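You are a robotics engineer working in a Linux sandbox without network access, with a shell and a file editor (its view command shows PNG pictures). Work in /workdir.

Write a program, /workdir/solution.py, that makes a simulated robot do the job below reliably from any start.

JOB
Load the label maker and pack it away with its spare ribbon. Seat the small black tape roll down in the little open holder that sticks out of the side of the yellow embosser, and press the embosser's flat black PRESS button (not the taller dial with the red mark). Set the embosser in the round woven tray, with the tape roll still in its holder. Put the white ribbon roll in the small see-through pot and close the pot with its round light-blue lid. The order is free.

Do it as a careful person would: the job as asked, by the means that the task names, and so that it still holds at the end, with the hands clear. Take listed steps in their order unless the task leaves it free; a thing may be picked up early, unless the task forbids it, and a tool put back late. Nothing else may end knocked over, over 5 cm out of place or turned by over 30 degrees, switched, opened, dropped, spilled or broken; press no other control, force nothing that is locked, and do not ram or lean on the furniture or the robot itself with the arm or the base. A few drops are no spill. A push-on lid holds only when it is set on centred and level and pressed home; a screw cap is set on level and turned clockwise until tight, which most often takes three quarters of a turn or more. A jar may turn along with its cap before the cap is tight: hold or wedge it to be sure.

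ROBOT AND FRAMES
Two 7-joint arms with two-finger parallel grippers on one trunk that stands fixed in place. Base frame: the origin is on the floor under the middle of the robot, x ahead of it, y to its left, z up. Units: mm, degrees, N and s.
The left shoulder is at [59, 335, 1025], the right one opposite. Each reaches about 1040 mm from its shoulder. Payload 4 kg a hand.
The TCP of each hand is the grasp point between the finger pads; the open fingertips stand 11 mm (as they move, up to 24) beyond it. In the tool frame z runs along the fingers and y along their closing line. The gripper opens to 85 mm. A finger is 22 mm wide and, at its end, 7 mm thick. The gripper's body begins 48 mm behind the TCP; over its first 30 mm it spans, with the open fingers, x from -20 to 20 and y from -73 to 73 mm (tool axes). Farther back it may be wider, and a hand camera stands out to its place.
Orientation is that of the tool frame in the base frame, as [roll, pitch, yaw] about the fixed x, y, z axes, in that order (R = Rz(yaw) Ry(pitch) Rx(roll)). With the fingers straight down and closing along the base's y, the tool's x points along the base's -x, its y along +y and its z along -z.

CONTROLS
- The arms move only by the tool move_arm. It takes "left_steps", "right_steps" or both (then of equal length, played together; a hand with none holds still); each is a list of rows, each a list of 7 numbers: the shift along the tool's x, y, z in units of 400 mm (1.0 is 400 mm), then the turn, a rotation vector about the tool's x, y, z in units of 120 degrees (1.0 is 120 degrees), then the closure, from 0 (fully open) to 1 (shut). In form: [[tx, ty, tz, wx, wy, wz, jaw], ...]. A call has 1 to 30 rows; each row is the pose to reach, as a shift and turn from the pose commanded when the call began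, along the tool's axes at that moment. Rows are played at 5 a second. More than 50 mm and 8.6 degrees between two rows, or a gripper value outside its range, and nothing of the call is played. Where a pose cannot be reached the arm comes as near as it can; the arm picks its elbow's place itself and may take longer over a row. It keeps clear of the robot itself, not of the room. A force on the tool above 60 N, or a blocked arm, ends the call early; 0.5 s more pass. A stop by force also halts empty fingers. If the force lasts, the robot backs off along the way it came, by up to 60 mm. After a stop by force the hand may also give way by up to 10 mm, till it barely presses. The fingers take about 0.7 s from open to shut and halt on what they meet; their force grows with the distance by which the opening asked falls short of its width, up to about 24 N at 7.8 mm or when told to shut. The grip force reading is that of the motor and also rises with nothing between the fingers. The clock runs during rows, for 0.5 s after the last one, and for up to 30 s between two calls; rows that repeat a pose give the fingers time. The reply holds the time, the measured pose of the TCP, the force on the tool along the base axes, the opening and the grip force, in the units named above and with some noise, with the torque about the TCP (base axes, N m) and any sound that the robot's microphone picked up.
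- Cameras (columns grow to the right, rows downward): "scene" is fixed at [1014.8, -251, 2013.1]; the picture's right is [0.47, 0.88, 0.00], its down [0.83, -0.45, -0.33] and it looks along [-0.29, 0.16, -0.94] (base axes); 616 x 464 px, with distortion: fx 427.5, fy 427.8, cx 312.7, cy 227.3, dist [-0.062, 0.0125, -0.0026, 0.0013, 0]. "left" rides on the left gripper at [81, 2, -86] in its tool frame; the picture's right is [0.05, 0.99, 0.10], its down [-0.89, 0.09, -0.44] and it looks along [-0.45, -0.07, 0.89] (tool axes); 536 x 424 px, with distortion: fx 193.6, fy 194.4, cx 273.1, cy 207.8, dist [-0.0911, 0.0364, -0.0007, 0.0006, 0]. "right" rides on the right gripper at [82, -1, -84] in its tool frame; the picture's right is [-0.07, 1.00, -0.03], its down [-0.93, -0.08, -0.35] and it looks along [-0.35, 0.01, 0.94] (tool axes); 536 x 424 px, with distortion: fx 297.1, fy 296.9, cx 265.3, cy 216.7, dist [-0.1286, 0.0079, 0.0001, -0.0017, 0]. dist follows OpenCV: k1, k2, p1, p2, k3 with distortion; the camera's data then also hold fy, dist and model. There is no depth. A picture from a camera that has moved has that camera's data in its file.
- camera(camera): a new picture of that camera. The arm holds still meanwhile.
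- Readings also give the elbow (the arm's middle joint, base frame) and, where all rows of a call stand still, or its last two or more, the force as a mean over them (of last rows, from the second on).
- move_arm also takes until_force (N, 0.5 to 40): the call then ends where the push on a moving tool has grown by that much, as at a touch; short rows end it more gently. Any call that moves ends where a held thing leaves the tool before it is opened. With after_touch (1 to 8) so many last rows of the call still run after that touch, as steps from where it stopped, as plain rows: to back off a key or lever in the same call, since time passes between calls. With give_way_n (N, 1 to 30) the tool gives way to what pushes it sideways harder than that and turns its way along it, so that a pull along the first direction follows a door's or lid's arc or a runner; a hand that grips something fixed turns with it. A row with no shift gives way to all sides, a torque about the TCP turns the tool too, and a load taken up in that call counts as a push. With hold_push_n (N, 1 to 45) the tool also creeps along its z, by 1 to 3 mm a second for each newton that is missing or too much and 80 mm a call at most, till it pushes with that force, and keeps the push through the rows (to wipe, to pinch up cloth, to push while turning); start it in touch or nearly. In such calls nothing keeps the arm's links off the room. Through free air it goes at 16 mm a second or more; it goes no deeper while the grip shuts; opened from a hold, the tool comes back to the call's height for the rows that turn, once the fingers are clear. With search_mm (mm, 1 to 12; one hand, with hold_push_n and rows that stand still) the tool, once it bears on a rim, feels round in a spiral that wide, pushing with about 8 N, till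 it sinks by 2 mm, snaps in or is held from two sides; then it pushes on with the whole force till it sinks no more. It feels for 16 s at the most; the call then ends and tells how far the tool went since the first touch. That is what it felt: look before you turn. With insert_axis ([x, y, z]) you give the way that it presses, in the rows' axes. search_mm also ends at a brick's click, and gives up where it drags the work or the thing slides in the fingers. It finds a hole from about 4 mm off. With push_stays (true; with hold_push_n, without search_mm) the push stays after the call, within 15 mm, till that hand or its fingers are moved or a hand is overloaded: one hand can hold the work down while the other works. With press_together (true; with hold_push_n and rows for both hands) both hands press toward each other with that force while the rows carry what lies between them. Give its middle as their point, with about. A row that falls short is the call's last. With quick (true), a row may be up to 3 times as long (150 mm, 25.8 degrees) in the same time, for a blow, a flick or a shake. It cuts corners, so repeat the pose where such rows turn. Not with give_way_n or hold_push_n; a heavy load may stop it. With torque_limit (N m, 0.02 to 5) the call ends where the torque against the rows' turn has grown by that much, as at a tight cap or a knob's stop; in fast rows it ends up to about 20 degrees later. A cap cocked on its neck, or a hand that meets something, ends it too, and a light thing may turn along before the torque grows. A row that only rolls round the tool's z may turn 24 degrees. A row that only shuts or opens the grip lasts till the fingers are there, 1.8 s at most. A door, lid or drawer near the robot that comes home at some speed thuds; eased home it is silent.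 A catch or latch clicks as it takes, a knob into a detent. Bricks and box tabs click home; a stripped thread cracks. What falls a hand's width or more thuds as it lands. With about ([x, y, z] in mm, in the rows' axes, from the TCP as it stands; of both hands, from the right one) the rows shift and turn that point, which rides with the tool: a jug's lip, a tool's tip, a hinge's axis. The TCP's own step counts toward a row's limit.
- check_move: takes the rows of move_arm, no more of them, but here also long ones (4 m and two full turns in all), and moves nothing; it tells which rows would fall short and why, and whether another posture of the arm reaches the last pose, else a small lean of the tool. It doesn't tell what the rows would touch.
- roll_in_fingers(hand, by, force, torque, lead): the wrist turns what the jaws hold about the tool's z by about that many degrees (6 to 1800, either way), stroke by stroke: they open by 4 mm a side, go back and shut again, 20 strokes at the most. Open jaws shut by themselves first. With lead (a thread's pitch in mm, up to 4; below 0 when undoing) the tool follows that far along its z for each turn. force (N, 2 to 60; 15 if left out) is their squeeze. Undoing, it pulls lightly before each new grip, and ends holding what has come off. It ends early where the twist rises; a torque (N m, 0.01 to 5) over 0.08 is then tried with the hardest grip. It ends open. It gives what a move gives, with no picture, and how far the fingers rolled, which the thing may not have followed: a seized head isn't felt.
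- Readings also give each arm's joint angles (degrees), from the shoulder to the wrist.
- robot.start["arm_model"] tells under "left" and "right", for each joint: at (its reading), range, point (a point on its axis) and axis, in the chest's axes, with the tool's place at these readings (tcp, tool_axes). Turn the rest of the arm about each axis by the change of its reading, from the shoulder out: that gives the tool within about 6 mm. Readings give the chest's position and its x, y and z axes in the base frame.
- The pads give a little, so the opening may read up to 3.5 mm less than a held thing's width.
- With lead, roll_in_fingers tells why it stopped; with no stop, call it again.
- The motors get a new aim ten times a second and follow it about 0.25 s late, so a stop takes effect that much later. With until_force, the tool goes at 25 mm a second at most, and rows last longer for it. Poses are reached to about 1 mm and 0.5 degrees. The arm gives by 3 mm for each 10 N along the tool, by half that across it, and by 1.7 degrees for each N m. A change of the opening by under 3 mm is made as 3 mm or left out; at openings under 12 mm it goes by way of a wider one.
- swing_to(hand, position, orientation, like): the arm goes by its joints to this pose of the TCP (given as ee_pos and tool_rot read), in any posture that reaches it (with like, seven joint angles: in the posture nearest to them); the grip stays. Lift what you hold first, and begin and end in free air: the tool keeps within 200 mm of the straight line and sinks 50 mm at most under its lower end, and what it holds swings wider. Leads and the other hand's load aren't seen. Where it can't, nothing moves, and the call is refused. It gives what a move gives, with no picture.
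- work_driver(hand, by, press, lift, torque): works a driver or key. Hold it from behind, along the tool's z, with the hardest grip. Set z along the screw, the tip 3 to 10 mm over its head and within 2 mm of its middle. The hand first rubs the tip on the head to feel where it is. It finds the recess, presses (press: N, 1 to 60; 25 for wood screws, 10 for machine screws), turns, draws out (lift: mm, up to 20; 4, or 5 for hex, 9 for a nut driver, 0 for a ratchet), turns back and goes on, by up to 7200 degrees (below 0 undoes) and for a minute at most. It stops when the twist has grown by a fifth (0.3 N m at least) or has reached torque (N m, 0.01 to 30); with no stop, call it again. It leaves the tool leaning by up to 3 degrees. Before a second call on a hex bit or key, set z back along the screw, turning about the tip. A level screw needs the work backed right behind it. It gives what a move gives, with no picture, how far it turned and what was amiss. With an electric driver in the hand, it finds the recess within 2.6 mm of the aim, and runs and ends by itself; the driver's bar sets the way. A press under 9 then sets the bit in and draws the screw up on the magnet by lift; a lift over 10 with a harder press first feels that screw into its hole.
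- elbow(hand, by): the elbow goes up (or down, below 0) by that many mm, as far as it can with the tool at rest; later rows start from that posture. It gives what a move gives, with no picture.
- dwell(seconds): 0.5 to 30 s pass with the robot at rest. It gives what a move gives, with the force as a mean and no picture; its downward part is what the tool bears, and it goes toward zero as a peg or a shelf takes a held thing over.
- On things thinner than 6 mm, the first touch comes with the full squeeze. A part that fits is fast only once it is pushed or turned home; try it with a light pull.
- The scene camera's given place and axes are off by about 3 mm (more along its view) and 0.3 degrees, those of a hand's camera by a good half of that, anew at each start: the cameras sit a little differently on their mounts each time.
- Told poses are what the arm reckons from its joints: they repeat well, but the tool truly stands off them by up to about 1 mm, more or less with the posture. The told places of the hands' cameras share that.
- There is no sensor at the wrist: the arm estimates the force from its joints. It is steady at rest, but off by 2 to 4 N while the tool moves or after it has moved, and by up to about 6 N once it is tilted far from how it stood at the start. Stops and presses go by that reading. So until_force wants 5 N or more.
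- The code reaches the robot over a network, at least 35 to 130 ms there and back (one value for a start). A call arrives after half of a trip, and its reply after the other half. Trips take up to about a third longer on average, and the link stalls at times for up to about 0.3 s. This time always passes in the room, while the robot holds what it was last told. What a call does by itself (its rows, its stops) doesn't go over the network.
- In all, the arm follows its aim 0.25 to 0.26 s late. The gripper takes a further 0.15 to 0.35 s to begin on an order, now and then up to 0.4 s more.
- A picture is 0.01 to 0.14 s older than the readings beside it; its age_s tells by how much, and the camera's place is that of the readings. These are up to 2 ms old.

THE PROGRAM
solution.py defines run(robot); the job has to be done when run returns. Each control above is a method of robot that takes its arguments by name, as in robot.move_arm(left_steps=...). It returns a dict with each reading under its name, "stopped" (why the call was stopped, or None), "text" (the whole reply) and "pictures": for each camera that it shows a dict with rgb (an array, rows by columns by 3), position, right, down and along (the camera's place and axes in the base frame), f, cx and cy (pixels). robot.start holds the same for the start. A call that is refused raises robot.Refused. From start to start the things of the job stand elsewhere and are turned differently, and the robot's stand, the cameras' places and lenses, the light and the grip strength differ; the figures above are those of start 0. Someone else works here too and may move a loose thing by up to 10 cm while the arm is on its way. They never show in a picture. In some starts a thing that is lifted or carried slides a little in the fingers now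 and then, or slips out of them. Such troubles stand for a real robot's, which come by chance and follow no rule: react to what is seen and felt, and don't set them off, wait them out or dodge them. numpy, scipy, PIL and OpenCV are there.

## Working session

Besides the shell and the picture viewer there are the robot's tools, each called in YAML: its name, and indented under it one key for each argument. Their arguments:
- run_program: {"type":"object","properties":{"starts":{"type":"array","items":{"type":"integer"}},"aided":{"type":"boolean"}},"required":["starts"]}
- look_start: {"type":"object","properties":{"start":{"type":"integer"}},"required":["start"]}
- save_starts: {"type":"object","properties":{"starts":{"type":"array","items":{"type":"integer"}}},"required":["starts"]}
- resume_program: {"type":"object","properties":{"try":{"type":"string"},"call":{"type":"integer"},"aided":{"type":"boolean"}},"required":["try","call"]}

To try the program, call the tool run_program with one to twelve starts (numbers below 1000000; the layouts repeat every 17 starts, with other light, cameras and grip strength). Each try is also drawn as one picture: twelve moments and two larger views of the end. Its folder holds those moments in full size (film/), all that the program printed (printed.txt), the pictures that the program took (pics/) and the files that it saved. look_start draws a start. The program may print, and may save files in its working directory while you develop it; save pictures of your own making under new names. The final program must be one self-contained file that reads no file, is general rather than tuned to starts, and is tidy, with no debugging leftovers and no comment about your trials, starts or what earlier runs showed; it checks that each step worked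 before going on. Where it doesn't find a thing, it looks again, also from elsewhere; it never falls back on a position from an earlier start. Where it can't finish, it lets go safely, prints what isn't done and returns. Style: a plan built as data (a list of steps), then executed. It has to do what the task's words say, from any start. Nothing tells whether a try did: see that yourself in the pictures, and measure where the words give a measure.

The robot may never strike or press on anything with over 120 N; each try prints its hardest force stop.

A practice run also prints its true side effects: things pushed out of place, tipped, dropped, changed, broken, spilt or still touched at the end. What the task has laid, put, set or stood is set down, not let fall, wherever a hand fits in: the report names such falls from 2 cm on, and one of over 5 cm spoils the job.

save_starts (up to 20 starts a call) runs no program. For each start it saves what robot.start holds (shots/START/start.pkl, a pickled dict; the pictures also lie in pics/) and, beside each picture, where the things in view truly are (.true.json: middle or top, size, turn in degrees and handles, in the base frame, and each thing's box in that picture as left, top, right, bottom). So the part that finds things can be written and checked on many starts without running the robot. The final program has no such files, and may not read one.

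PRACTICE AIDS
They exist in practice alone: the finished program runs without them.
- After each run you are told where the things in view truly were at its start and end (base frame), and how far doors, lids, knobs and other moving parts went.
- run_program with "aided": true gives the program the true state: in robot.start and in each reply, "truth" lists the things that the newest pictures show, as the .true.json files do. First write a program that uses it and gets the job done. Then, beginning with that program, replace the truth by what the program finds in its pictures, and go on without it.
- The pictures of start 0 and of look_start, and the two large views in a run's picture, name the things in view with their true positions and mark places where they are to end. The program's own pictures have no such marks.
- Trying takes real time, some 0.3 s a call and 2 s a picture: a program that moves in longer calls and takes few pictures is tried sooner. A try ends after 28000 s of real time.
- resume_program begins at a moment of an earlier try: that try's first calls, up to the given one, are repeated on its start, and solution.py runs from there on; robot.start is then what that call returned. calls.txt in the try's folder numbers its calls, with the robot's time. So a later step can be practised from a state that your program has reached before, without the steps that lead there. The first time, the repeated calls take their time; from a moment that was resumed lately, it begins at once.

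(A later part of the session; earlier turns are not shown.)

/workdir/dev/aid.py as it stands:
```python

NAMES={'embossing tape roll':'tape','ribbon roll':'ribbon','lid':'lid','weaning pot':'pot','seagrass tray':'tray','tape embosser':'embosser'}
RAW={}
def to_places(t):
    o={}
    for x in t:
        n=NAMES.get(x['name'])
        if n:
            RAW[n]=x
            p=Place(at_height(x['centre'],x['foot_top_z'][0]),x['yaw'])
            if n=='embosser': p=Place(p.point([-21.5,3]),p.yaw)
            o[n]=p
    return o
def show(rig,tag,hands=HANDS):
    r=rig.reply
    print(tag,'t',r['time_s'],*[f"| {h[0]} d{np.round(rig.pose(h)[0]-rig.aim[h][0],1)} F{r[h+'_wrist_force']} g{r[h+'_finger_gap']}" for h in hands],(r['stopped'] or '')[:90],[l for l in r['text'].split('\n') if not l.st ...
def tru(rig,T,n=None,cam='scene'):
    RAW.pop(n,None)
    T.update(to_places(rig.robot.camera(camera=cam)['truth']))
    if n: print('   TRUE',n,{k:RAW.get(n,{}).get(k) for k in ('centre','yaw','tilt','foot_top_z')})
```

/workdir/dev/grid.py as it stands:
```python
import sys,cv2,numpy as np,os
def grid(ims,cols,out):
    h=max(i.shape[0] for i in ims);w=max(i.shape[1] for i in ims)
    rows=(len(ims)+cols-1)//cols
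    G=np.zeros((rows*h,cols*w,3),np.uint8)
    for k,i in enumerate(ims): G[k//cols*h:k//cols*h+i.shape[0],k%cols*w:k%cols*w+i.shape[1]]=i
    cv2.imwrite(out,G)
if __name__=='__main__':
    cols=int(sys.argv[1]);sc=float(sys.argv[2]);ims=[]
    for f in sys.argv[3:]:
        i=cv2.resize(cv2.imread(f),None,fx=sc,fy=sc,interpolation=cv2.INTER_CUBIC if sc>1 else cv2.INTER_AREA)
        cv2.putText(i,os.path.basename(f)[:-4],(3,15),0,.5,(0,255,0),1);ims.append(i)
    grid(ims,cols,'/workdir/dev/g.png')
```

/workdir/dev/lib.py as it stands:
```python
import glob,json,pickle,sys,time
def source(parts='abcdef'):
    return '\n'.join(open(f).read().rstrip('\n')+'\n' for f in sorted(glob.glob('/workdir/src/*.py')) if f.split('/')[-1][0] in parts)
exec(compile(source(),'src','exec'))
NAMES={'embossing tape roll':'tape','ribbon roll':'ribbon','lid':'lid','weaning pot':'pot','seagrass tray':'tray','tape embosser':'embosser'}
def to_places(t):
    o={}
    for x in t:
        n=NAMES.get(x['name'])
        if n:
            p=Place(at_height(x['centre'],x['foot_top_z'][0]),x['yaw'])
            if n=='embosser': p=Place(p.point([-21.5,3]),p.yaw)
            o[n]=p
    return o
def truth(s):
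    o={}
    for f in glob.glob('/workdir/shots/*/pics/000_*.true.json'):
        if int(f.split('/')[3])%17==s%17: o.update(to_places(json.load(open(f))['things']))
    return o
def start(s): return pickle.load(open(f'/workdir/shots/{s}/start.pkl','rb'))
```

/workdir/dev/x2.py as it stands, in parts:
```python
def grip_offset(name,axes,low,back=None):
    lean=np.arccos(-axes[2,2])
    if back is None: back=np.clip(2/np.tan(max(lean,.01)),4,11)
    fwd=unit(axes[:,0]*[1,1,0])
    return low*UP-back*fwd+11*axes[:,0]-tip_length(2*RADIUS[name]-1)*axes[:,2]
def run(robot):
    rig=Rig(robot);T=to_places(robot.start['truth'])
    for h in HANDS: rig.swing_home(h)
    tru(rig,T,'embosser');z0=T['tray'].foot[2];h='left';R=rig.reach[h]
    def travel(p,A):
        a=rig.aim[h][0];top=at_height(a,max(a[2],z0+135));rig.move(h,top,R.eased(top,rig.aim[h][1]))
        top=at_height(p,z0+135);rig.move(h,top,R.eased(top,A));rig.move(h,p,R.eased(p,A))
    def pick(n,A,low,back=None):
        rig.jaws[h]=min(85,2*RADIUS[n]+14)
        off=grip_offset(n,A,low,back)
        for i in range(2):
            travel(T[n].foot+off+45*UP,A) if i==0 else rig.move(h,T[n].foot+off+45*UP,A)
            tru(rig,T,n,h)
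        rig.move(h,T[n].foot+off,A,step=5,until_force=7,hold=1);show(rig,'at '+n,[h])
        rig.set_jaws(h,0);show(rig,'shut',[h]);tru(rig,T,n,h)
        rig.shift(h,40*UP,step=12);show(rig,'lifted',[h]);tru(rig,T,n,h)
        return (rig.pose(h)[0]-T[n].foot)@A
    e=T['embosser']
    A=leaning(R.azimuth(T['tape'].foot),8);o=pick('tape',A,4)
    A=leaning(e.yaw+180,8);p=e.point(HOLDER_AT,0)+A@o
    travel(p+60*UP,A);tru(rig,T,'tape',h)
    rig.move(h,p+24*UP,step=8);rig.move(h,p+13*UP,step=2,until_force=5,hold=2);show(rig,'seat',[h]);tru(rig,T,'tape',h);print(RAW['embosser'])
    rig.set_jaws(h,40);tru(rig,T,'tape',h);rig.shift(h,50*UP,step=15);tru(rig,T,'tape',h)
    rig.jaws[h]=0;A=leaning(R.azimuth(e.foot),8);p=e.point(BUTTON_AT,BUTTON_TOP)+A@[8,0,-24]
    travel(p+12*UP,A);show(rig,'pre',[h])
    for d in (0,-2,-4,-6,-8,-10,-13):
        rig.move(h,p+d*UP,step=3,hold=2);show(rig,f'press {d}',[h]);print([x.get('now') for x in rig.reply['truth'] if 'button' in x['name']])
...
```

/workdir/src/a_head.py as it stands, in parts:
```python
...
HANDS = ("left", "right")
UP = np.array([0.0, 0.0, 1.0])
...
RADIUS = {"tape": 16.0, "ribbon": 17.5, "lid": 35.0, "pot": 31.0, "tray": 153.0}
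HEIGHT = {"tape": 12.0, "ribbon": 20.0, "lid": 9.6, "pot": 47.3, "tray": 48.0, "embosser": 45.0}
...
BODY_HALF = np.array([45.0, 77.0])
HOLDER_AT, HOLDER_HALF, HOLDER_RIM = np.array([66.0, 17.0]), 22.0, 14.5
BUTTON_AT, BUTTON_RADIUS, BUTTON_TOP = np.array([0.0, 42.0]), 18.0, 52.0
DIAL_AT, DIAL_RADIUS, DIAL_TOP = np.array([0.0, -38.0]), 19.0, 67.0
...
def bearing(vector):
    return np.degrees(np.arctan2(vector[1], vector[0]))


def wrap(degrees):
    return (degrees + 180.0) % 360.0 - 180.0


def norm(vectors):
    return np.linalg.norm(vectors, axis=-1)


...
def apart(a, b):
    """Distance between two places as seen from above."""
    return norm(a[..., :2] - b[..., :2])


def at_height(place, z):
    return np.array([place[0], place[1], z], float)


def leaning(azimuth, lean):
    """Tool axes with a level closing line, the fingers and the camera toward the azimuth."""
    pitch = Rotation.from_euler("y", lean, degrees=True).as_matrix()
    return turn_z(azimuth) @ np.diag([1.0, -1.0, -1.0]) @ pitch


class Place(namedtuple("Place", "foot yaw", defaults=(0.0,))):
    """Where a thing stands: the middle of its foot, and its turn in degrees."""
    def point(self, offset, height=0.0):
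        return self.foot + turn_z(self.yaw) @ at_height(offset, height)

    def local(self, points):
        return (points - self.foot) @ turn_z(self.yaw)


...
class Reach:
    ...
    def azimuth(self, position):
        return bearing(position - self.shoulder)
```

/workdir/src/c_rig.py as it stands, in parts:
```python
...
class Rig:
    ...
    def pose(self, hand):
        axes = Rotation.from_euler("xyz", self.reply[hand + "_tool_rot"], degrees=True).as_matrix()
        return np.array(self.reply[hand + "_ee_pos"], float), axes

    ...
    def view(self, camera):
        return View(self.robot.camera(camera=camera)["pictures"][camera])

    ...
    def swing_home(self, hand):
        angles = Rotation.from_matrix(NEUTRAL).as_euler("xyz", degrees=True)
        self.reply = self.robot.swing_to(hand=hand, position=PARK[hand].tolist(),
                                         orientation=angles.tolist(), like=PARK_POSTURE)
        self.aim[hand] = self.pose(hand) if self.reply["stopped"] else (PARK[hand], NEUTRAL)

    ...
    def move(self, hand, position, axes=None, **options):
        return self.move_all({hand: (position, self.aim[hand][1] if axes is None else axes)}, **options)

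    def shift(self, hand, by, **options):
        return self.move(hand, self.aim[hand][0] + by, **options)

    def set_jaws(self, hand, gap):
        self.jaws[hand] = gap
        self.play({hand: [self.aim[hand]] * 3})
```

run_program:
  starts: [14]
  aided: true

```text
start 14: the program ran to its end; ended at 121 s after 97 calls; force stops 0; side effects: none; picture: runs/006_start14/film.png
truly, at the start (base frame, mm): embossing tape roll middle [568.0, 193.0, 905.0], turned 79.0 degrees; tape embosser tape bay top [679.0, 48.0, 908.0], turned 94.0 degrees; tape embosser press button middle [658.0, -19.0, 948.0], slid to -0.0 (shut 0.0, open 3.0); tape embosser middle [702.0, 5.0, 922.0], turned 94.0 degrees; seagrass tray middle [710.0, -263.0, 923.0], turned -102.0 degrees; ribbon roll middle [602.0, -102.0, 909.0], turned -66.0 degrees; weaning pot middle [710.0, 249.0, 923.0], turned -98.0 degrees; lid middle [592.0, 302.0, 904.0], turned -55.0 degrees; stain brush middle [666.0, 377.0, 916.0], turned 18.0 degrees
truly, at the end (base frame, mm): embossing tape roll middle [676.0, 47.0, 915.0], turned 8.0 degrees; tape embosser tape bay top [679.0, 48.0, 908.0], turned 94.0 degrees; tape embosser press button middle [658.0, -19.0, 948.0], slid to -0.0 (shut 0.0, open 3.0); tape embosser middle [702.0, 5.0, 922.0], turned 94.0 degrees; seagrass tray middle [710.0, -263.0, 923.0], turned -102.0 degrees; stain brush middle [666.0, 377.0, 916.0], turned 18.0 degrees; stained shirt middle [653.0, 531.0, 912.0], turned -94.0 degrees; lid middle [707.0, 249.0, 947.0], turned -59.0 degrees
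truly, parts that move: tape embosser press button slides from 0 (shut) to 3 (open) mm: -0 at the start, -0 to 3 on the way, -0 at the end; tape embosser size wheel turns from 0 (shut) to 180 (open) degrees: 0 at the start, 0 to 0 on the way, 0 at the end; sorting island colours bin turns from 0 (shut) to 38 (open) degrees: -0 at the start, -0 to -0 on the way, -0 at the end; sorting island darks bin turns from 0 (shut) to 38 (open) degrees: -0 at the start, -0 to -0 on the way, -0 at the end; sorting island whites bin turns from 0 (shut) to 38 (open) degrees: -0 at the start, -0 to -0 on the way, -0 at the end
```

```bash
cd /workdir && cut -c1-200 runs/006_start14/printed.txt
```

```text
   TRUE embosser {'centre': [702.0, 5.0, 922.0], 'yaw': 94.0, 'tilt': 0, 'foot_top_z': [899.0, 944.0]}
   TRUE tape {'centre': [568.0, 193.0, 905.0], 'yaw': 79.0, 'tilt': 0, 'foot_top_z': [899.0, 911.0]}
   TRUE tape {'centre': [568.0, 193.0, 905.0], 'yaw': 79.0, 'tilt': 0, 'foot_top_z': [899.0, 911.0]}
at tape t 22.4 | l d[ 0.2 -0.1  0.1] F[0.2, 0.6, 0.2] g46.3  []
shut t 24.2 | l d[0.1 0.  0.1] F[0.3, 0.7, 0.5] g32.1  []
   TRUE tape {'centre': [568.0, 193.0, 905.0], 'yaw': 79.0, 'tilt': 0, 'foot_top_z': [899.0, 911.0]}
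lifted t 25.8 | l d[-0.3 -0.2  0.6] F[-0.3, -0.4, -1.0] g32.1  []
   TRUE tape {'centre': [568.0, 193.0, 946.0], 'yaw': 79.0, 'tilt': 0, 'foot_top_z': [939.0, 952.0]}
   TRUE tape {'centre': [677.0, 47.0, 966.0], 'yaw': 8.0, 'tilt': 0, 'foot_top_z': [960.0, 972.0]}
seat t 34.8 | l d[ 0.5 -0.2  1.3] F[1.1, -0.6, 1.7] g32.1  []
   TRUE tape {'centre': [678.0, 47.0, 920.0], 'yaw': 8.0, 'tilt': 0, 'foot_top_z': [914.0, 926.0]}
{'name': 'tape embosser', 'centre': [702.0, 5.0, 922.0], 'size': [133.0, 160.0, 45.0], 'yaw': 94.0, 'tilt': 0, 'foot_top_z': [899.0, 944.0]}
   TRUE tape {'centre': [676.0, 47.0, 915.0], 'yaw': 8.0, 'tilt': 0, 'foot_top_z': [909.0, 921.0]}
   TRUE tape {'centre': [676.0, 47.0, 915.0], 'yaw': 8.0, 'tilt': 0, 'foot_top_z': [909.0, 921.0]}
pre t 43.3 | l d[-0.  -0.3  0.3] F[0.0, -0.2, 0.7] g0.0  []
press 0 t 45.1 | l d[-0.4 -0.4  1.4] F[-0.2, 0.3, 1.8] g0.0  []
[-0.0]
press -2 t 46.3 | l d[-0.3 -0.3  1.9] F[0.3, 0.9, 3.8] g0.0  ['heard: click']
[1.5]
press -4 t 47.6 | l d[-0.4 -0.3  3.2] F[0.2, 0.9, 4.5] g0.0  []
[2.2]
press -6 t 48.8 | l d[-0.4 -0.2  4.3] F[-0.2, 1.0, 5.8] g0.0  []
[3.0]
press -8 t 50.0 | l d[-0.4 -0.2  6.2] F[-0.6, 1.3, 7.8] g0.0  []
[3.0]
press -10 t 51.2 | l d[-0.5 -0.2  8.2] F[-1.1, 1.7, 10.0] g0.0  []
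[3.0]
press -13 t 52.5 | l d[-0.5 -0.2 11.1] F[-2.0, 2.3, 13.4] g0.0  []
[3.0]
rel t 53.4 | l d[-0.2  0.2 -0.9] F[-0.3, 0.3, -0.6] g0.0  []
   TRUE ribbon {'centre': [602.0, -102.0, 909.0], 'yaw': -66.0, 'tilt': 0, 'foot_top_z': [899.0, 919.0]}
   TRUE ribbon {'centre': [602.0, -102.0, 909.0], 'yaw': -66.0, 'tilt': 0, 'foot_top_z': [899.0, 919.0]}
at ribbon t 60.9 | l d[-0.   0.1 -0.3] F[0.2, -0.7, -0.9] g49.1  []
shut t 62.8 | l d[-0.  -0.   0.2] F[0.2, -0.6, -0.6] g34.9  []
   TRUE ribbon {'centre': [601.0, -102.0, 909.0], 'yaw': -67.0, 'tilt': 0, 'foot_top_z': [899.0, 919.0]}
lifted t 64.3 | l d[-0.3  0.3  0.5] F[0.7, -0.4, -1.8] g34.9  []
   TRUE ribbon {'centre': [601.0, -102.0, 949.0], 'yaw': -67.0, 'tilt': 0, 'foot_top_z': [939.0, 959.0]}
   TRUE pot {'centre': [710.0, 249.0, 923.0], 'yaw': -98.0, 'tilt': 0, 'foot_top_z': [899.0, 946.0]}
in pot t 73.6 | l d[0. 0. 0.] F[0.9, 0.2, 1.1] g34.9 stopped in row 14 (left hand): the force on the tool changed by as much as was asked; the  []
[-1.06245829e-01  1.60576775e-02  3.13000000e+01]
   TRUE ribbon {'centre': [710.0, 249.0, 941.0], 'yaw': -35.0, 'tilt': 0, 'foot_top_z': [930.0, 951.0]}
{'name': 'weaning pot', 'centre': [710.0, 249.0, 923.0], 'size': [62.0, 62.0, 47.0], 'yaw': -98.0, 'tilt': 0, 'foot_top_z': [899.0, 946.0]}
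open t 76.3 | l d[ 0.  -0.2 -0.1] F[0.7, 0.2, -0.1] g37.9  []
up t 78.4 | l d[-0.4 -0.3 -0.4] F[0.5, 0.5, -1.7] g37.9  []
   TRUE ribbon {'centre': [709.0, 251.0, 913.0], 'yaw': -34.0, 'tilt': 0, 'foot_top_z': [903.0, 923.0]}
{'name': 'weaning pot', 'centre': [708.0, 249.0, 923.0], 'size': [62.0, 62.0, 47.0], 'yaw': -97.0, 'tilt': 0, 'foot_top_z': [899.0, 946.0]}
   TRUE lid {'centre': [592.0, 302.0, 904.0], 'yaw': -55.0, 'tilt': 0, 'foot_top_z': [899.0, 909.0]}
   TRUE lid {'centre': [592.0, 302.0, 904.0], 'yaw': -55.0, 'tilt': 0, 'foot_top_z': [899.0, 909.0]}
at lid t 86.2 | l d[-0.6  0.3 -0.5] F[-0.4, 0.6, -0.4] g84.0  []
shut t 88.5 | l d[-0.6  0.3 -0.2] F[-0.4, 0.6, -0.4] g70.0  []
   TRUE lid {'centre': [592.0, 302.0, 904.0], 'yaw': -55.0, 'tilt': 0, 'foot_top_z': [899.0, 909.0]}
lifted t 90.1 | l d[-0.4 -0.2 -0.3] F[0.0, 0.2, -0.4] g70.0  []
   TRUE lid {'centre': [592.0, 301.0, 944.0], 'yaw': -55.0, 'tilt': 0, 'foot_top_z': [939.0, 949.0]}
   TRUE pot {'centre': [708.0, 249.0, 923.0], 'yaw': -97.0, 'tilt': 0, 'foot_top_z': [899.0, 946.0]}
on pot t 97.5 | l d[0. 0. 0.] F[-1.3, -1.1, 0.0] g70.0 stopped in row 10 (left hand): the force on the tool changed by as much as was asked; the  []
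[ 0.1282131  -0.09856873 43.2       ]
   TRUE lid {'centre': [708.0, 249.0, 947.0], 'yaw': -59.0, 'tilt': 0, 'foot_top_z': [942.0, 951.0]}
push t 98.8 | l d[0.1 0.  1.9] F[-1.3, -1.1, 1.9] g70.0  []
[ 0.2282131  -0.09856873 43.1       ]
{'name': 'lid', 'centre': [708.0, 249.0, 947.0], 'size': [70.0, 70.0, 10.0], 'yaw': -59.0, 'tilt': 0, 'foot_top_z': [942.0, 951.0]}
push t 100.0 | l d[0.  0.2 3.9] F[-1.0, -1.6, 4.1] g70.0  []
[ 0.1282131   0.10143127 43.1       ]
{'name': 'lid', 'centre': [708.0, 249.0, 947.0], 'size': [70.0, 70.0, 10.0], 'yaw': -59.0, 'tilt': 0, 'foot_top_z': [942.0, 952.0]}
push t 101.2 | l d[0.3 0.2 5.8] F[-1.8, -0.9, 6.5] g70.0  []
[ 0.4282131   0.10143127 43.        ]
{'name': 'lid', 'centre': [709.0, 249.0, 947.0], 'size': [70.0, 70.0, 10.0], 'yaw': -59.0, 'tilt': 0, 'foot_top_z': [942.0, 951.0]}
push t 102.5 | l d[0.1 0.2 7.8] F[-0.7, -1.1, 8.4] g70.0  []
[ 0.2282131   0.10143127 43.        ]
{'name': 'lid', 'centre': [709.0, 249.0, 946.0], 'size': [70.0, 70.0, 10.0], 'yaw': -59.0, 'tilt': 0, 'foot_top_z': [941.0, 952.0]}
push t 103.7 | l d[ 0.3 -0.1  9.8] F[-1.6, -0.4, 10.9] g70.0  []
[ 0.4282131  -0.19856873 43.        ]
{'name': 'lid', 'centre': [709.0, 249.0, 946.0], 'size': [70.0, 70.0, 10.0], 'yaw': -59.0, 'tilt': 0, 'foot_top_z': [941.0, 951.0]}
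push t 104.9 | l d[ 0.4 -0.2 11.7] F[-1.9, -0.9, 13.0] g70.0  []
[ 0.5282131  -0.29856873 42.9       ]
{'name': 'lid', 'centre': [709.0, 249.0, 946.0], 'size': [70.0, 70.0, 10.0], 'yaw': -59.0, 'tilt': 0, 'foot_top_z': [941.0, 951.0]}
   TRUE lid {'centre': [708.0, 249.0, 947.0], 'yaw': -59.0, 'tilt': 0, 'foot_top_z': [942.0, 951.0]}
   TRUE lid {'centre': [707.0, 249.0, 954.0], 'yaw': -59.0, 'tilt': 0, 'foot_top_z': [949.0, 959.0]}
{'name': 'weaning pot', 'centre': [707.0, 249.0, 923.0], 'size': [62.0, 62.0, 47.0], 'yaw': -97.0, 'tilt': 0, 'foot_top_z': [899.0, 946.0]}
   TRUE lid {'centre': [707.0, 249.0, 947.0], 'yaw': -59.0, 'tilt': 0, 'foot_top_z': [942.0, 951.0]}
                                                                                                                                                                                                        
```

```bash
cd /workdir && tail -12 runs/006_start14/calls.txt; python3 - <<'E'
s=open('dev/x2.py').read()
a=s.index("    e=T['embosser']\n")
s=s[:a].replace("    for h in HANDS: rig.swing_home(h)\n","")+'''
    rig.jaws[h]=0;A=leaning(R.azimuth(T['lid'].foot),3);p=np.array([707,249,951.5])+A@[0,0,-24]
    travel(p+12*UP,A);show(rig,'pre',[h])
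    for d in (0,-5,-10,-14,-18,-22,-26,-30,-34,-38):
        rig.move(h,p+d*UP,step=3,hold=2);show(rig,f'press {d}',[h]);print(rig.pose(h)[0]-p);to_places(rig.reply['truth']);print(RAW['lid'])
    rig.move(h,p+20*UP);show(rig,'rel',[h]);rig.set_jaws(h,84);tru(rig,T,'lid',h)
    rig.move(h,T['lid'].foot+grip_offset('lid',A,1),step=5);rig.set_jaws(h,0);rig.shift(h,8*UP);tru(rig,T,'lid',h);print(RAW.get('pot'));show(rig,'lift',[h]);tru(rig,T,'pot')
'''
open('dev/x3.py','w').write(s)
E
cat src/a_head.py src/c_rig.py src/d_plan.py dev/aid.py dev/x3.py > solution.py; echo "    print(' '*2500)" >> solution.py
```

```text
86 108.7 s camera
87 109.7 s move_arm
88 111.5 s move_arm
89 112.4 s move_arm
90 112.5 s camera
91 113.3 s move_arm
92 115.0 s move_arm
93 116.0 s move_arm
94 116.1 s camera
95 116.9 s move_arm
96 119.7 s move_arm
97 121.0 s move_arm
```

resume_program:
  try: "006_start14"
  call: 97
  aided: true

```text
start 14: the program ran to its end; ended at 150 s after 22 calls; force stops 0; side effects: weaning pot/cap is still touched; picture: runs/007_start14/film.png
truly, at the start (base frame, mm): embossing tape roll middle [568.0, 193.0, 905.0], turned 79.0 degrees; tape embosser tape bay top [679.0, 48.0, 908.0], turned 94.0 degrees; tape embosser press button middle [658.0, -19.0, 948.0], slid to -0.0 (shut 0.0, open 3.0); tape embosser middle [702.0, 5.0, 922.0], turned 94.0 degrees; seagrass tray middle [710.0, -263.0, 923.0], turned -102.0 degrees; ribbon roll middle [602.0, -102.0, 909.0], turned -66.0 degrees; weaning pot middle [710.0, 249.0, 923.0], turned -98.0 degrees; lid middle [592.0, 302.0, 904.0], turned -55.0 degrees; stain brush middle [666.0, 377.0, 916.0], turned 18.0 degrees
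truly, at the end (base frame, mm): embossing tape roll middle [676.0, 47.0, 915.0], turned 8.0 degrees; tape embosser tape bay top [679.0, 48.0, 908.0], turned 94.0 degrees; tape embosser press button middle [658.0, -19.0, 948.0], slid to -0.0 (shut 0.0, open 3.0); tape embosser middle [702.0, 5.0, 922.0], turned 94.0 degrees; seagrass tray middle [710.0, -263.0, 923.0], turned -102.0 degrees; weaning pot middle [706.0, 249.0, 931.0], turned -97.0 degrees; lid middle [706.0, 249.0, 954.0], turned -59.0 degrees; stain brush middle [666.0, 377.0, 916.0], turned 18.0 degrees; worn sock middle [832.0, 218.0, 902.0], its own corners [[788.0, 297.0, 902.0], [803.0, 137.0, 903.0], [871.0, 139.0, 902.0], [856.0, 299.0, 903.0]], 100% lying open; worn sock middle [824.0, 408.0, 902.0], its own corners [[787.0, 490.0, 902.0], [788.0, 329.0, 902.0], [857.0, 326.0, 902.0], [855.0, 486.0, 902.0]], 100% lying open; wooden laundry paddle middle [918.0, 234.0, 903.0], turned -85.0 degrees; tape embosser size wheel middle [738.0, -14.0, 955.0], turned to 0.0 degrees (shut 0.0, open 180.0); stained shirt middle [653.0, 531.0, 912.0], turned -94.0 degrees; flour scoop middle [987.0, 40.0, 920.0], turned 56.0 degrees
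truly, parts that move: tape embosser press button slides from 0 (shut) to 3 (open) mm: -0 at the start, -0 to 3 on the way, -0 at the end; tape embosser size wheel turns from 0 (shut) to 180 (open) degrees: 0 at the start, 0 to 0 on the way, 0 at the end; sorting island colours bin turns from 0 (shut) to 38 (open) degrees: -0 at the start, -0 to -0 on the way, -0 at the end; sorting island darks bin turns from 0 (shut) to 38 (open) degrees: -0 at the start, -0 to -0 on the way, -0 at the end; sorting island whites bin turns from 0 (shut) to 38 (open) degrees: -0 at the start, -0 to -0 on the way, -0 at the end
```

```bash
cd /workdir && cut -c1-200 runs/007*/printed.txt
```

```text
   TRUE embosser {'centre': [702.0, 5.0, 922.0], 'yaw': 94.0, 'tilt': 0, 'foot_top_z': [899.0, 944.0]}
pre t 126.7 | l d[-0.4  0.7 -0.4] F[-1.7, 1.4, 0.9] g0.0  []
press 0 t 128.5 | l d[0.1 0.2 1.1] F[-0.3, 0.2, 2.6] g0.0  []
[0.14635755 0.24415715 1.13289117]
{'name': 'lid', 'centre': [707.0, 249.0, 947.0], 'size': [70.0, 70.0, 10.0], 'yaw': -59.0, 'tilt': 0, 'foot_top_z': [942.0, 951.0]}
press -5 t 129.9 | l d[0.4 0.1 5.8] F[-1.1, 0.4, 8.6] g0.0  []
[0.44635755 0.14415715 0.83289117]
{'name': 'lid', 'centre': [708.0, 249.0, 946.0], 'size': [70.0, 70.0, 10.0], 'yaw': -59.0, 'tilt': 0, 'foot_top_z': [942.0, 951.0]}
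press -10 t 131.3 | l d[ 0.4  0.1 10.6] F[-0.1, 0.5, 12.7] g0.0  []
[0.44635755 0.14415715 0.63289117]
{'name': 'lid', 'centre': [708.0, 249.0, 946.0], 'size': [70.0, 70.0, 10.0], 'yaw': -59.0, 'tilt': 0, 'foot_top_z': [941.0, 952.0]}
press -14 t 132.8 | l d[ 0.3  0.  14.3] F[-1.1, 0.4, 17.4] g0.0  []
[0.34635755 0.04415715 0.33289117]
{'name': 'lid', 'centre': [708.0, 249.0, 946.0], 'size': [70.0, 70.0, 10.0], 'yaw': -59.0, 'tilt': 1, 'foot_top_z': [941.0, 952.0]}
press -18 t 134.2 | l d[ 0.5  0.  17.5] F[-2.0, 0.6, 21.4] g0.0  []
[ 0.54635755  0.04415715 -0.46710883]
{'name': 'lid', 'centre': [708.0, 249.0, 946.0], 'size': [70.0, 70.0, 10.0], 'yaw': -59.0, 'tilt': 2, 'foot_top_z': [940.0, 952.0]}
press -22 t 135.6 | l d[ 0.7 -0.1 21.4] F[-2.7, 0.8, 25.8] g0.0  []
[ 0.74635755 -0.05584285 -0.56710883]
{'name': 'lid', 'centre': [708.0, 249.0, 946.0], 'size': [70.0, 70.0, 10.0], 'yaw': -59.0, 'tilt': 2, 'foot_top_z': [939.0, 952.0]}
press -26 t 137.0 | l d[ 0.7 -0.1 25. ] F[-4.7, 0.9, 30.6] g0.0  ['heard: snap']
[ 0.74635755 -0.05584285 -0.96710883]
{'name': 'lid', 'centre': [708.0, 249.0, 945.0], 'size': [70.0, 70.0, 10.0], 'yaw': -59.0, 'tilt': 1, 'foot_top_z': [940.0, 951.0]}
press -30 t 138.5 | l d[ 1.1 -0.2 29. ] F[-5.3, 1.0, 35.8] g0.0  []
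[ 1.14635755 -0.15584285 -0.96710883]
{'name': 'lid', 'centre': [709.0, 249.0, 945.0], 'size': [70.0, 70.0, 10.0], 'yaw': -59.0, 'tilt': 1, 'foot_top_z': [940.0, 951.0]}
press -34 t 139.9 | l d[ 1.6 -0.4 33. ] F[-6.4, 1.2, 40.7] g0.0  []
[ 1.64635755 -0.35584285 -0.96710883]
{'name': 'lid', 'centre': [709.0, 249.0, 945.0], 'size': [70.0, 70.0, 10.0], 'yaw': -59.0, 'tilt': 1, 'foot_top_z': [940.0, 951.0]}
press -38 t 141.3 | l d[ 1.8 -0.4 36.8] F[-4.9, 0.9, 45.2] g0.0  []
[ 1.84635755 -0.35584285 -1.16710883]
{'name': 'lid', 'centre': [710.0, 249.0, 945.0], 'size': [70.0, 70.0, 10.0], 'yaw': -59.0, 'tilt': 1, 'foot_top_z': [939.0, 951.0]}
rel t 142.3 | l d[-0.1  0.  -1.2] F[0.5, 0.9, -3.2] g0.0  []
   TRUE lid {'centre': [706.0, 249.0, 945.0], 'yaw': -59.0, 'tilt': 0, 'foot_top_z': [941.0, 950.0]}
   TRUE lid {'centre': [706.0, 249.0, 954.0], 'yaw': -59.0, 'tilt': 0, 'foot_top_z': [949.0, 958.0]}
{'name': 'weaning pot', 'centre': [706.0, 249.0, 931.0], 'size': [62.0, 62.0, 47.0], 'yaw': -97.0, 'tilt': 0, 'foot_top_z': [907.0, 955.0]}
lift t 149.4 | l d[-0.4  0.2 -1.6] F[0.3, 0.9, -1.2] g69.6  []
   TRUE pot {'centre': [706.0, 249.0, 931.0], 'yaw': -97.0, 'tilt': 0, 'foot_top_z': [907.0, 955.0]}
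                                                                                                                                                                                                        
```

save_starts:
  starts: [20,21,22,23,24,25,26,27,28,29,30,31,32,33,34,35,36,37,38,39]

```text
shots/20: start.pkl, pics/000_scene.true.json, pics/000_right.true.json, pics/000_left.true.json
shots/21: start.pkl, pics/000_scene.true.json, pics/000_right.true.json, pics/000_left.true.json
shots/22: start.pkl, pics/000_scene.true.json, pics/000_right.true.json, pics/000_left.true.json
shots/23: start.pkl, pics/000_scene.true.json, pics/000_right.true.json, pics/000_left.true.json
shots/24: start.pkl, pics/000_scene.true.json, pics/000_right.true.json, pics/000_left.true.json
shots/25: start.pkl, pics/000_scene.true.json, pics/000_right.true.json, pics/000_left.true.json
shots/26: start.pkl, pics/000_scene.true.json, pics/000_right.true.json, pics/000_left.true.json
shots/27: start.pkl, pics/000_scene.true.json, pics/000_right.true.json, pics/000_left.true.json
shots/28: start.pkl, pics/000_scene.true.json, pics/000_right.true.json, pics/000_left.true.json
shots/29: start.pkl, pics/000_scene.true.json, pics/000_right.true.json, pics/000_left.true.json
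shots/30: start.pkl, pics/000_scene.true.json, pics/000_right.true.json, pics/000_left.true.json
shots/31: start.pkl, pics/000_scene.true.json, pics/000_right.true.json, pics/000_left.true.json
shots/32: start.pkl, pics/000_scene.true.json, pics/000_right.true.json, pics/000_left.true.json
shots/33: start.pkl, pics/000_scene.true.json, pics/000_right.true.json, pics/000_left.true.json
shots/34: start.pkl, pics/000_scene.true.json, pics/000_right.true.json, pics/000_left.true.json
shots/35: start.pkl, pics/000_scene.true.json, pics/000_right.true.json, pics/000_left.true.json
shots/36: start.pkl, pics/000_scene.true.json, pics/000_right.true.json, pics/000_left.true.json
shots/37: start.pkl, pics/000_scene.true.json, pics/000_right.true.json, pics/000_left.true.json
shots/38: start.pkl, pics/000_scene.true.json, pics/000_right.true.json, pics/000_left.true.json
shots/39: start.pkl, pics/000_scene.true.json, pics/000_right.true.json, pics/000_left.true.json
```

save_starts:
  starts: [40,41,42,43,44,45,46,47,48,49,50,51,52,53,54,55,56,57,58,59]

```text
shots/40: start.pkl, pics/000_scene.true.json, pics/000_right.true.json, pics/000_left.true.json
shots/41: start.pkl, pics/000_scene.true.json, pics/000_right.true.json, pics/000_left.true.json
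shots/42: start.pkl, pics/000_scene.true.json, pics/000_right.true.json, pics/000_left.true.json
shots/43: start.pkl, pics/000_scene.true.json, pics/000_right.true.json, pics/000_left.true.json
shots/44: start.pkl, pics/000_scene.true.json, pics/000_right.true.json, pics/000_left.true.json
shots/45: start.pkl, pics/000_scene.true.json, pics/000_right.true.json, pics/000_left.true.json
shots/46: start.pkl, pics/000_scene.true.json, pics/000_right.true.json, pics/000_left.true.json
shots/47: start.pkl, pics/000_scene.true.json, pics/000_right.true.json, pics/000_left.true.json
shots/48: start.pkl, pics/000_scene.true.json, pics/000_right.true.json, pics/000_left.true.json
shots/49: start.pkl, pics/000_scene.true.json, pics/000_right.true.json, pics/000_left.true.json
shots/50: start.pkl, pics/000_scene.true.json, pics/000_right.true.json, pics/000_left.true.json
shots/51: start.pkl, pics/000_scene.true.json, pics/000_right.true.json, pics/000_left.true.json
shots/52: start.pkl, pics/000_scene.true.json, pics/000_right.true.json, pics/000_left.true.json
shots/53: start.pkl, pics/000_scene.true.json, pics/000_right.true.json, pics/000_left.true.json
shots/54: start.pkl, pics/000_scene.true.json, pics/000_right.true.json, pics/000_left.true.json
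shots/55: start.pkl, pics/000_scene.true.json, pics/000_right.true.json, pics/000_left.true.json
shots/56: start.pkl, pics/000_scene.true.json, pics/000_right.true.json, pics/000_left.true.json
shots/57: start.pkl, pics/000_scene.true.json, pics/000_right.true.json, pics/000_left.true.json
shots/58: start.pkl, pics/000_scene.true.json, pics/000_right.true.json, pics/000_left.true.json
shots/59: start.pkl, pics/000_scene.true.json, pics/000_right.true.json, pics/000_left.true.json
```

save_starts:
  starts: [60,61,62,63,64,65,66,67,68,69,70,71,72,73,74,75,76,77,78,79]

```text
shots/60: start.pkl, pics/000_scene.true.json, pics/000_right.true.json, pics/000_left.true.json
shots/61: start.pkl, pics/000_scene.true.json, pics/000_right.true.json, pics/000_left.true.json
shots/62: start.pkl, pics/000_scene.true.json, pics/000_right.true.json, pics/000_left.true.json
shots/63: start.pkl, pics/000_scene.true.json, pics/000_right.true.json, pics/000_left.true.json
shots/64: start.pkl, pics/000_scene.true.json, pics/000_right.true.json, pics/000_left.true.json
shots/65: start.pkl, pics/000_scene.true.json, pics/000_right.true.json, pics/000_left.true.json
shots/66: start.pkl, pics/000_scene.true.json, pics/000_right.true.json, pics/000_left.true.json
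shots/67: start.pkl, pics/000_scene.true.json, pics/000_right.true.json, pics/000_left.true.json
shots/68: start.pkl, pics/000_scene.true.json, pics/000_right.true.json, pics/000_left.true.json
shots/69: start.pkl, pics/000_scene.true.json, pics/000_right.true.json, pics/000_left.true.json
shots/70: start.pkl, pics/000_scene.true.json, pics/000_right.true.json, pics/000_left.true.json
shots/71: start.pkl, pics/000_scene.true.json, pics/000_right.true.json, pics/000_left.true.json
shots/72: start.pkl, pics/000_scene.true.json, pics/000_right.true.json, pics/000_left.true.json
shots/73: start.pkl, pics/000_scene.true.json, pics/000_right.true.json, pics/000_left.true.json
shots/74: start.pkl, pics/000_scene.true.json, pics/000_right.true.json, pics/000_left.true.json
shots/75: start.pkl, pics/000_scene.true.json, pics/000_right.true.json, pics/000_left.true.json
shots/76: start.pkl, pics/000_scene.true.json, pics/000_right.true.json, pics/000_left.true.json
shots/77: start.pkl, pics/000_scene.true.json, pics/000_right.true.json, pics/000_left.true.json
shots/78: start.pkl, pics/000_scene.true.json, pics/000_right.true.json, pics/000_left.true.json
shots/79: start.pkl, pics/000_scene.true.json, pics/000_right.true.json, pics/000_left.true.json
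```

```bash
cd /workdir && cat > src/b_see.py <<'E'

# ---------------------------------------------------------------- seeing

LIGHT, YELLOW, RED = range(3)
WORK_AREA = (np.array([440.0, -640.0]), np.array([1000.0, 540.0]))
GRID = 2.0


def circle(count):
    angles = np.arange(count) * 2 * np.pi / count
    return np.column_stack([np.cos(angles), np.sin(angles), np.zeros(count)])


class View:
    """A picture as brightness, yellowness and redness, looked up by place in the room."""

    def __init__(self, picture):
        self.picture = picture
        self.position = np.array(picture["position"], float)
        self.axes = np.column_stack([picture["right"], picture["down"], picture["along"]])
        red, green, blue = np.moveaxis(np.asarray(picture["rgb"], np.float32), 2, 0)
        warm = (red + green) / 2
        self.layers = np.dstack([np.log((red + green + blue) / 3 + 20), (warm - blue) / (warm + blue + 30),
                                 (red - 2 * green + blue) / (red + green + blue + 30)])

    def project(self, points):
        ray = (points - self.position) @ self.axes
        x, y = np.moveaxis(ray[..., :2] / np.maximum(ray[..., 2:], 1.0), -1, 0)
        r2 = x * x + y * y
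        k1, k2, p1, p2, k3 = self.picture.get("dist", np.zeros(5))
        inner = np.minimum(r2, 2.0)
        gain = 1 + inner * (k1 + inner * (k2 + inner * k3))
        u = x * gain + (2 * p1 * x * y + p2 * (r2 + 2 * x * x)) * (r2 < 2.0)
        v = y * gain + (p1 * (r2 + 2 * y * y) + 2 * p2 * x * y) * (r2 < 2.0)
        focal = self.picture["f"]
        return np.stack([self.picture["cx"] + focal * u,
                         self.picture["cy"] + self.picture.get("fy", focal) * v], -1)

    def hide(self, points):
        """Blank out what lies behind a convex body."""
        hull = cv2.convexHull(np.clip(self.project(points), -4000, 4000).astype(np.int32))
        mask = cv2.fillConvexPoly(np.zeros(self.layers.shape[:2], np.uint8), hull, 1)
        self.layers[cv2.dilate(mask, np.ones((7, 7), np.uint8)) > 0] = np.nan

    def sample(self, points):
        pixels = np.clip(self.project(points), -100, 4000).astype(np.float32)
        return cv2.remap(self.layers, pixels, None, cv2.INTER_LINEAR, borderValue=(np.nan,) * 3)


class Map:
    """A view laid flat on a level plane, with rings of samples round each of its points."""

    def __init__(self, view, area, z, margin=50, grid=GRID):
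        self.grid, self.pad = grid, int(margin / grid) + 1
        xs, ys = (low + grid * np.arange(-self.pad, int((high - low) / grid) + 1 + self.pad)
                  for low, high in zip(*area))
        points = np.dstack([*np.meshgrid(xs, ys, indexing="ij"), np.full((len(xs), len(ys)), z)])
        self.layers = np.mean([view.sample(points + 0.4 * grid * d) for d in circle(4)], axis=0)
        self.points = self.moved(points, 0, 0)

    def moved(self, image, i, j):
        return image[self.pad + i:image.shape[0] - self.pad + i, self.pad + j:image.shape[1] - self.pad + j]

    def ring(self, layer, radius, count=12):
        image = self.layers[..., layer] if np.isscalar(layer) else layer
        steps = np.rint(circle(count)[:, :2] * radius / self.grid).astype(int)
        return np.array([self.moved(image, i, j) for i, j in steps])

    def peaks(self, score, count):
        score = cv2.blur(np.nan_to_num(score, nan=-1.0).astype(np.float32), (2, 2), anchor=(0, 0))
        tops = np.argwhere(score == ndimage.maximum_filter(score, 13))
        tops = sorted(map(tuple, tops), key=lambda at: -score[at])[:count]
        return [(self.points[at] + [self.grid / 2, self.grid / 2, 0], float(score[at])) for at in tops]


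def most(contrast, spare):
    """The contrast that holds all round a ring, but for a few spare directions."""
    return np.sort(np.nan_to_num(contrast, nan=-0.05), axis=0)[spare]


def tape_score(flat):
    band = flat.ring(LIGHT, 11)
    plain = flat.ring(YELLOW, 24) - flat.ring(YELLOW, 11)
    return np.min([most(flat.ring(LIGHT, 1) - band, 2) / 0.25, most(plain, 4) / 0.06,
                   most(flat.ring(YELLOW, 24) - flat.ring(YELLOW, 1), 4) / 0.04], axis=0)


def ribbon_score(flat):
    band = flat.ring(YELLOW, 12)
    return np.min([most(flat.ring(YELLOW, 1) - band, 1) / 0.03, most(flat.ring(YELLOW, 26) - band, 3) / 0.05,
                   (most(flat.ring(LIGHT, 12) - flat.ring(LIGHT, 26), 5) + 0.2) / 0.15], axis=0)


def disc_contrast(flat, radius, spare):
    inside = np.fmax.reduce([flat.ring(YELLOW, share * radius) for share in (0.2, 0.5, 0.82)])
    return most(flat.ring(YELLOW, radius + 7) - inside, spare)


def lid_score(flat):
    light = np.concatenate([flat.ring(LIGHT, 8), flat.ring(LIGHT, 22)])
    uneven = most(light, 21) + most(-light, 21)
    pale = most(flat.ring(LIGHT, 20) - flat.ring(LIGHT, 48), 6)
    return disc_contrast(flat, RADIUS["lid"], 3) / 0.1 - 2 * uneven + 4 * np.minimum(pale + 0.15, 0)


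def pot_score(flat):
    pale = most(flat.ring(LIGHT, 28) - flat.ring(LIGHT, 42), 5)
    return disc_contrast(flat, RADIUS["pot"], 3) / 0.05 + 5 * np.minimum(pale + 0.15, 0)


SCORES = {"tape": tape_score, "ribbon": ribbon_score, "lid": lid_score, "pot": pot_score}


def spot_round(view, name, area, floor):
    flat = Map(view, area, floor + HEIGHT[name])
    return [(Place(at_height(point, floor)), score) for point, score in flat.peaks(SCORES[name](flat), 5)]


def spot_tray(view, area, floor):
    """The tray's woven wall is a wide ring that is darker and rougher than its floor."""
    flat = Map(view, area, floor + 38, margin=170, grid=4.0)
    light = flat.layers[..., LIGHT]
    mean = ndimage.convolve(light, np.full((3, 3), 1 / 9))
    rough = ndimage.convolve(np.abs(light - mean), np.full((3, 3), 1 / 9))
    woven = 3 * rough - mean
    wall = flat.ring(woven, 142, 32)
    score = most(wall - flat.ring(woven, 105, 32), 9) / 0.2
    return [(Place(at_height(point, floor)), value) for point, value in flat.peaks(score, 2)]


def spot_embosser(view, area, floor):
    """Two dull discs on yellow, the right way apart; the red mark and the holder tell which is which."""
    discs = []
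    for top in (BUTTON_TOP - 2, DIAL_TOP - 9):
        flat = Map(view, (area[0] - 45, area[1] + 45), floor + top)
        discs.append(flat.peaks(most(flat.ring(YELLOW, 28) - flat.ring(YELLOW, 13), 3), 5))
    found = []
    patch = np.array([radius * circle(16) for radius in (3, 6, 9, 12)])
    for button, button_score in discs[0]:
        for dial, dial_score in discs[1]:
            if abs(apart(button, dial) - norm(BUTTON_AT - DIAL_AT)) > 12:
                continue
            yaw = wrap(bearing(button - dial) - 90)
            middle = Place(at_height((button + dial) / 2, floor), yaw)
            place = Place(middle.point(-(BUTTON_AT + DIAL_AT) / 2), yaw)
            red, other, holder, bare = (
                np.nan_to_num(view.sample(place.point(offset, top) + patch)[..., layer])
                for offset, top, layer in ((DIAL_AT, DIAL_TOP, RED), (BUTTON_AT, BUTTON_TOP, RED),
                                           (HOLDER_AT + [6, 0], HOLDER_RIM, YELLOW),
                                           (-HOLDER_AT - [6, 0], HOLDER_RIM, YELLOW)))
            sense = 2 * (np.percentile(red, 96) - np.percentile(other, 96)) + holder.mean() - bare.mean()
            found.append((place, min(button_score, dial_score) / 0.22 + np.clip(2 * sense, -0.5, 0.2)))
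    return sorted(found, key=lambda item: -item[1])


def spot(view, name, area, floor):
    """Likely places of a thing, the best first, with scores that pass 1 for a good likeness."""
    if name == "tray":
        return spot_tray(view, area, floor)
    if name == "embosser":
        return spot_embosser(view, area, floor)
    return spot_round(view, name, area, floor)
E
sed -i 's/22.0, 14.5/22.0, 19.0/' src/a_head.py
cat > dev/t4.py <<'E'
from lib import *
import os
names=sys.argv[1:] or ['tray','embosser','lid','pot','tape','ribbon']
S=sorted(int(x) for x in os.listdir('/workdir/shots'));TT={k:truth(k) for k in range(17)}
for n in names:
    rows=[];t=time.time()
    for s in S:
        v=View(start(s)['pictures']['scene']);T=TT[s%17]
        c=spot(v,n,WORK_AREA,T[n].foot[2])
        if n=='pot': c=[x for x in c if apart(x[0].foot,T['lid'].foot)>40]
        if n in SCORES: c=[x for x in c if not (np.abs(T['embosser'].local(x[0].foot)[:2])<BODY_HALF).all()]
        ok=lambda x: apart(x[0].foot,T[n].foot)<25 and (n!='embosser' or abs(wrap(x[0].yaw-T[n].yaw))<20)
        g=[x for x in c if ok(x)];b=[x for x in c if not ok(x)]
        rows.append((s,g[0][1] if g else -9,b[0][1] if b else -9,apart(g[0][0].foot,T[n].foot) if g else 99,*(b[0][0].foot[:2] if b else (0,0))))
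    r=np.array(rows);np.set_printoptions(suppress=True,precision=2,linewidth=150)
    print(n,'time',round((time.time()-t)/len(S),2),'true',np.percentile(r[:,1],[0,5,50,100]),'false',np.percentile(r[:,2],[50,95,100]),'err',np.percentile(r[:,3],[50,100]))
    print(r[np.argsort(r[:,1]-r[:,2])[:3]])
E
python3 dev/t4.py
```

```text
tray time 0.05 true [-9.    0.98  1.67  2.94] false [0.43 1.6  1.87] err [ 6.56 99.  ]
[[  39.     -9.      1.87   99.    734.   -238.  ]
 [  11.     -9.      1.66   99.    706.    538.  ]
 [  79.     -9.      1.6    99.    694.    538.  ]]
embosser time 0.24 true [0.6  0.97 1.39 2.23] false [0.7  1.2  1.36] err [ 5.53 14.5 ]
[[ 78.     0.6    0.42   4.41 813.35  78.48]
 [ 43.     1.2    0.86   6.66 703.99 -91.8 ]
 [ 36.     0.89   0.54   0.8  737.34 -20.12]]
lid time 0.16 true [1.46 1.54 2.09 3.12] false [0.78 2.4  2.78] err [ 6.08 16.76]
[[  13.      1.53    2.39    8.25  951.   -317.  ]
 [  76.      1.46    2.28    6.32  973.   -417.  ]
 [  60.      1.59    2.06    6.71  989.   -483.  ]]
pot time 0.11 true [-9.    1.47  2.17  3.44] false [1.89 3.44 4.21] err [ 5.83 99.  ]
[[   1.     -9.      2.3    99.    999.   -255.  ]
 [  13.      1.39    3.19    9.    951.   -311.  ]
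 [  57.      2.      3.75    8.25  971.   -251.  ]]
tape time 0.1 true [0.37 0.54 1.67 2.53] false [0.3  0.48 0.6 ] err [ 5.39 13.6 ]
[[ 29.     0.46   0.33   3.61 797.    95.  ]
 [ 51.     0.37   0.23   8.94 835.   269.  ]
 [  8.     0.47   0.3    5.1  723.   -31.  ]]
ribbon time 0.1 true [1.48 2.34 2.97 4.53] false [0.19 0.95 1.22] err [ 5.83 13.6 ]
[[  36.      1.48    0.23    1.41  619.   -283.  ]
 [  54.      1.68    0.11    2.    671.   -121.  ]
 [  20.      1.83    0.14    2.83  843.     11.  ]]
```

```bash
cd /workdir && cat > dev/t5.py <<'E'
from lib import *
from grid import grid
ims=[]
for s in map(int,sys.argv[1:]):
    v=View(start(s)['pictures']['scene']);f=Map(v,WORK_AREA,930)
    L=np.nan_to_num(f.layers)
    v.layers=v.picture['rgb'].astype(np.float32);ims.append(np.nan_to_num(Map(v,WORK_AREA,930).layers)[:,:,::-1].astype(np.uint8))
    for a in ((L[...,0]-3.6)*128,L[...,1]*400+60): ims.append(np.repeat(np.clip(a,0,255).astype(np.uint8)[...,None],3,2))
grid(ims,3,'/workdir/dev/g.png')
E
python3 dev/t5.py 39 51 1 13
```

```text
(no output)
```

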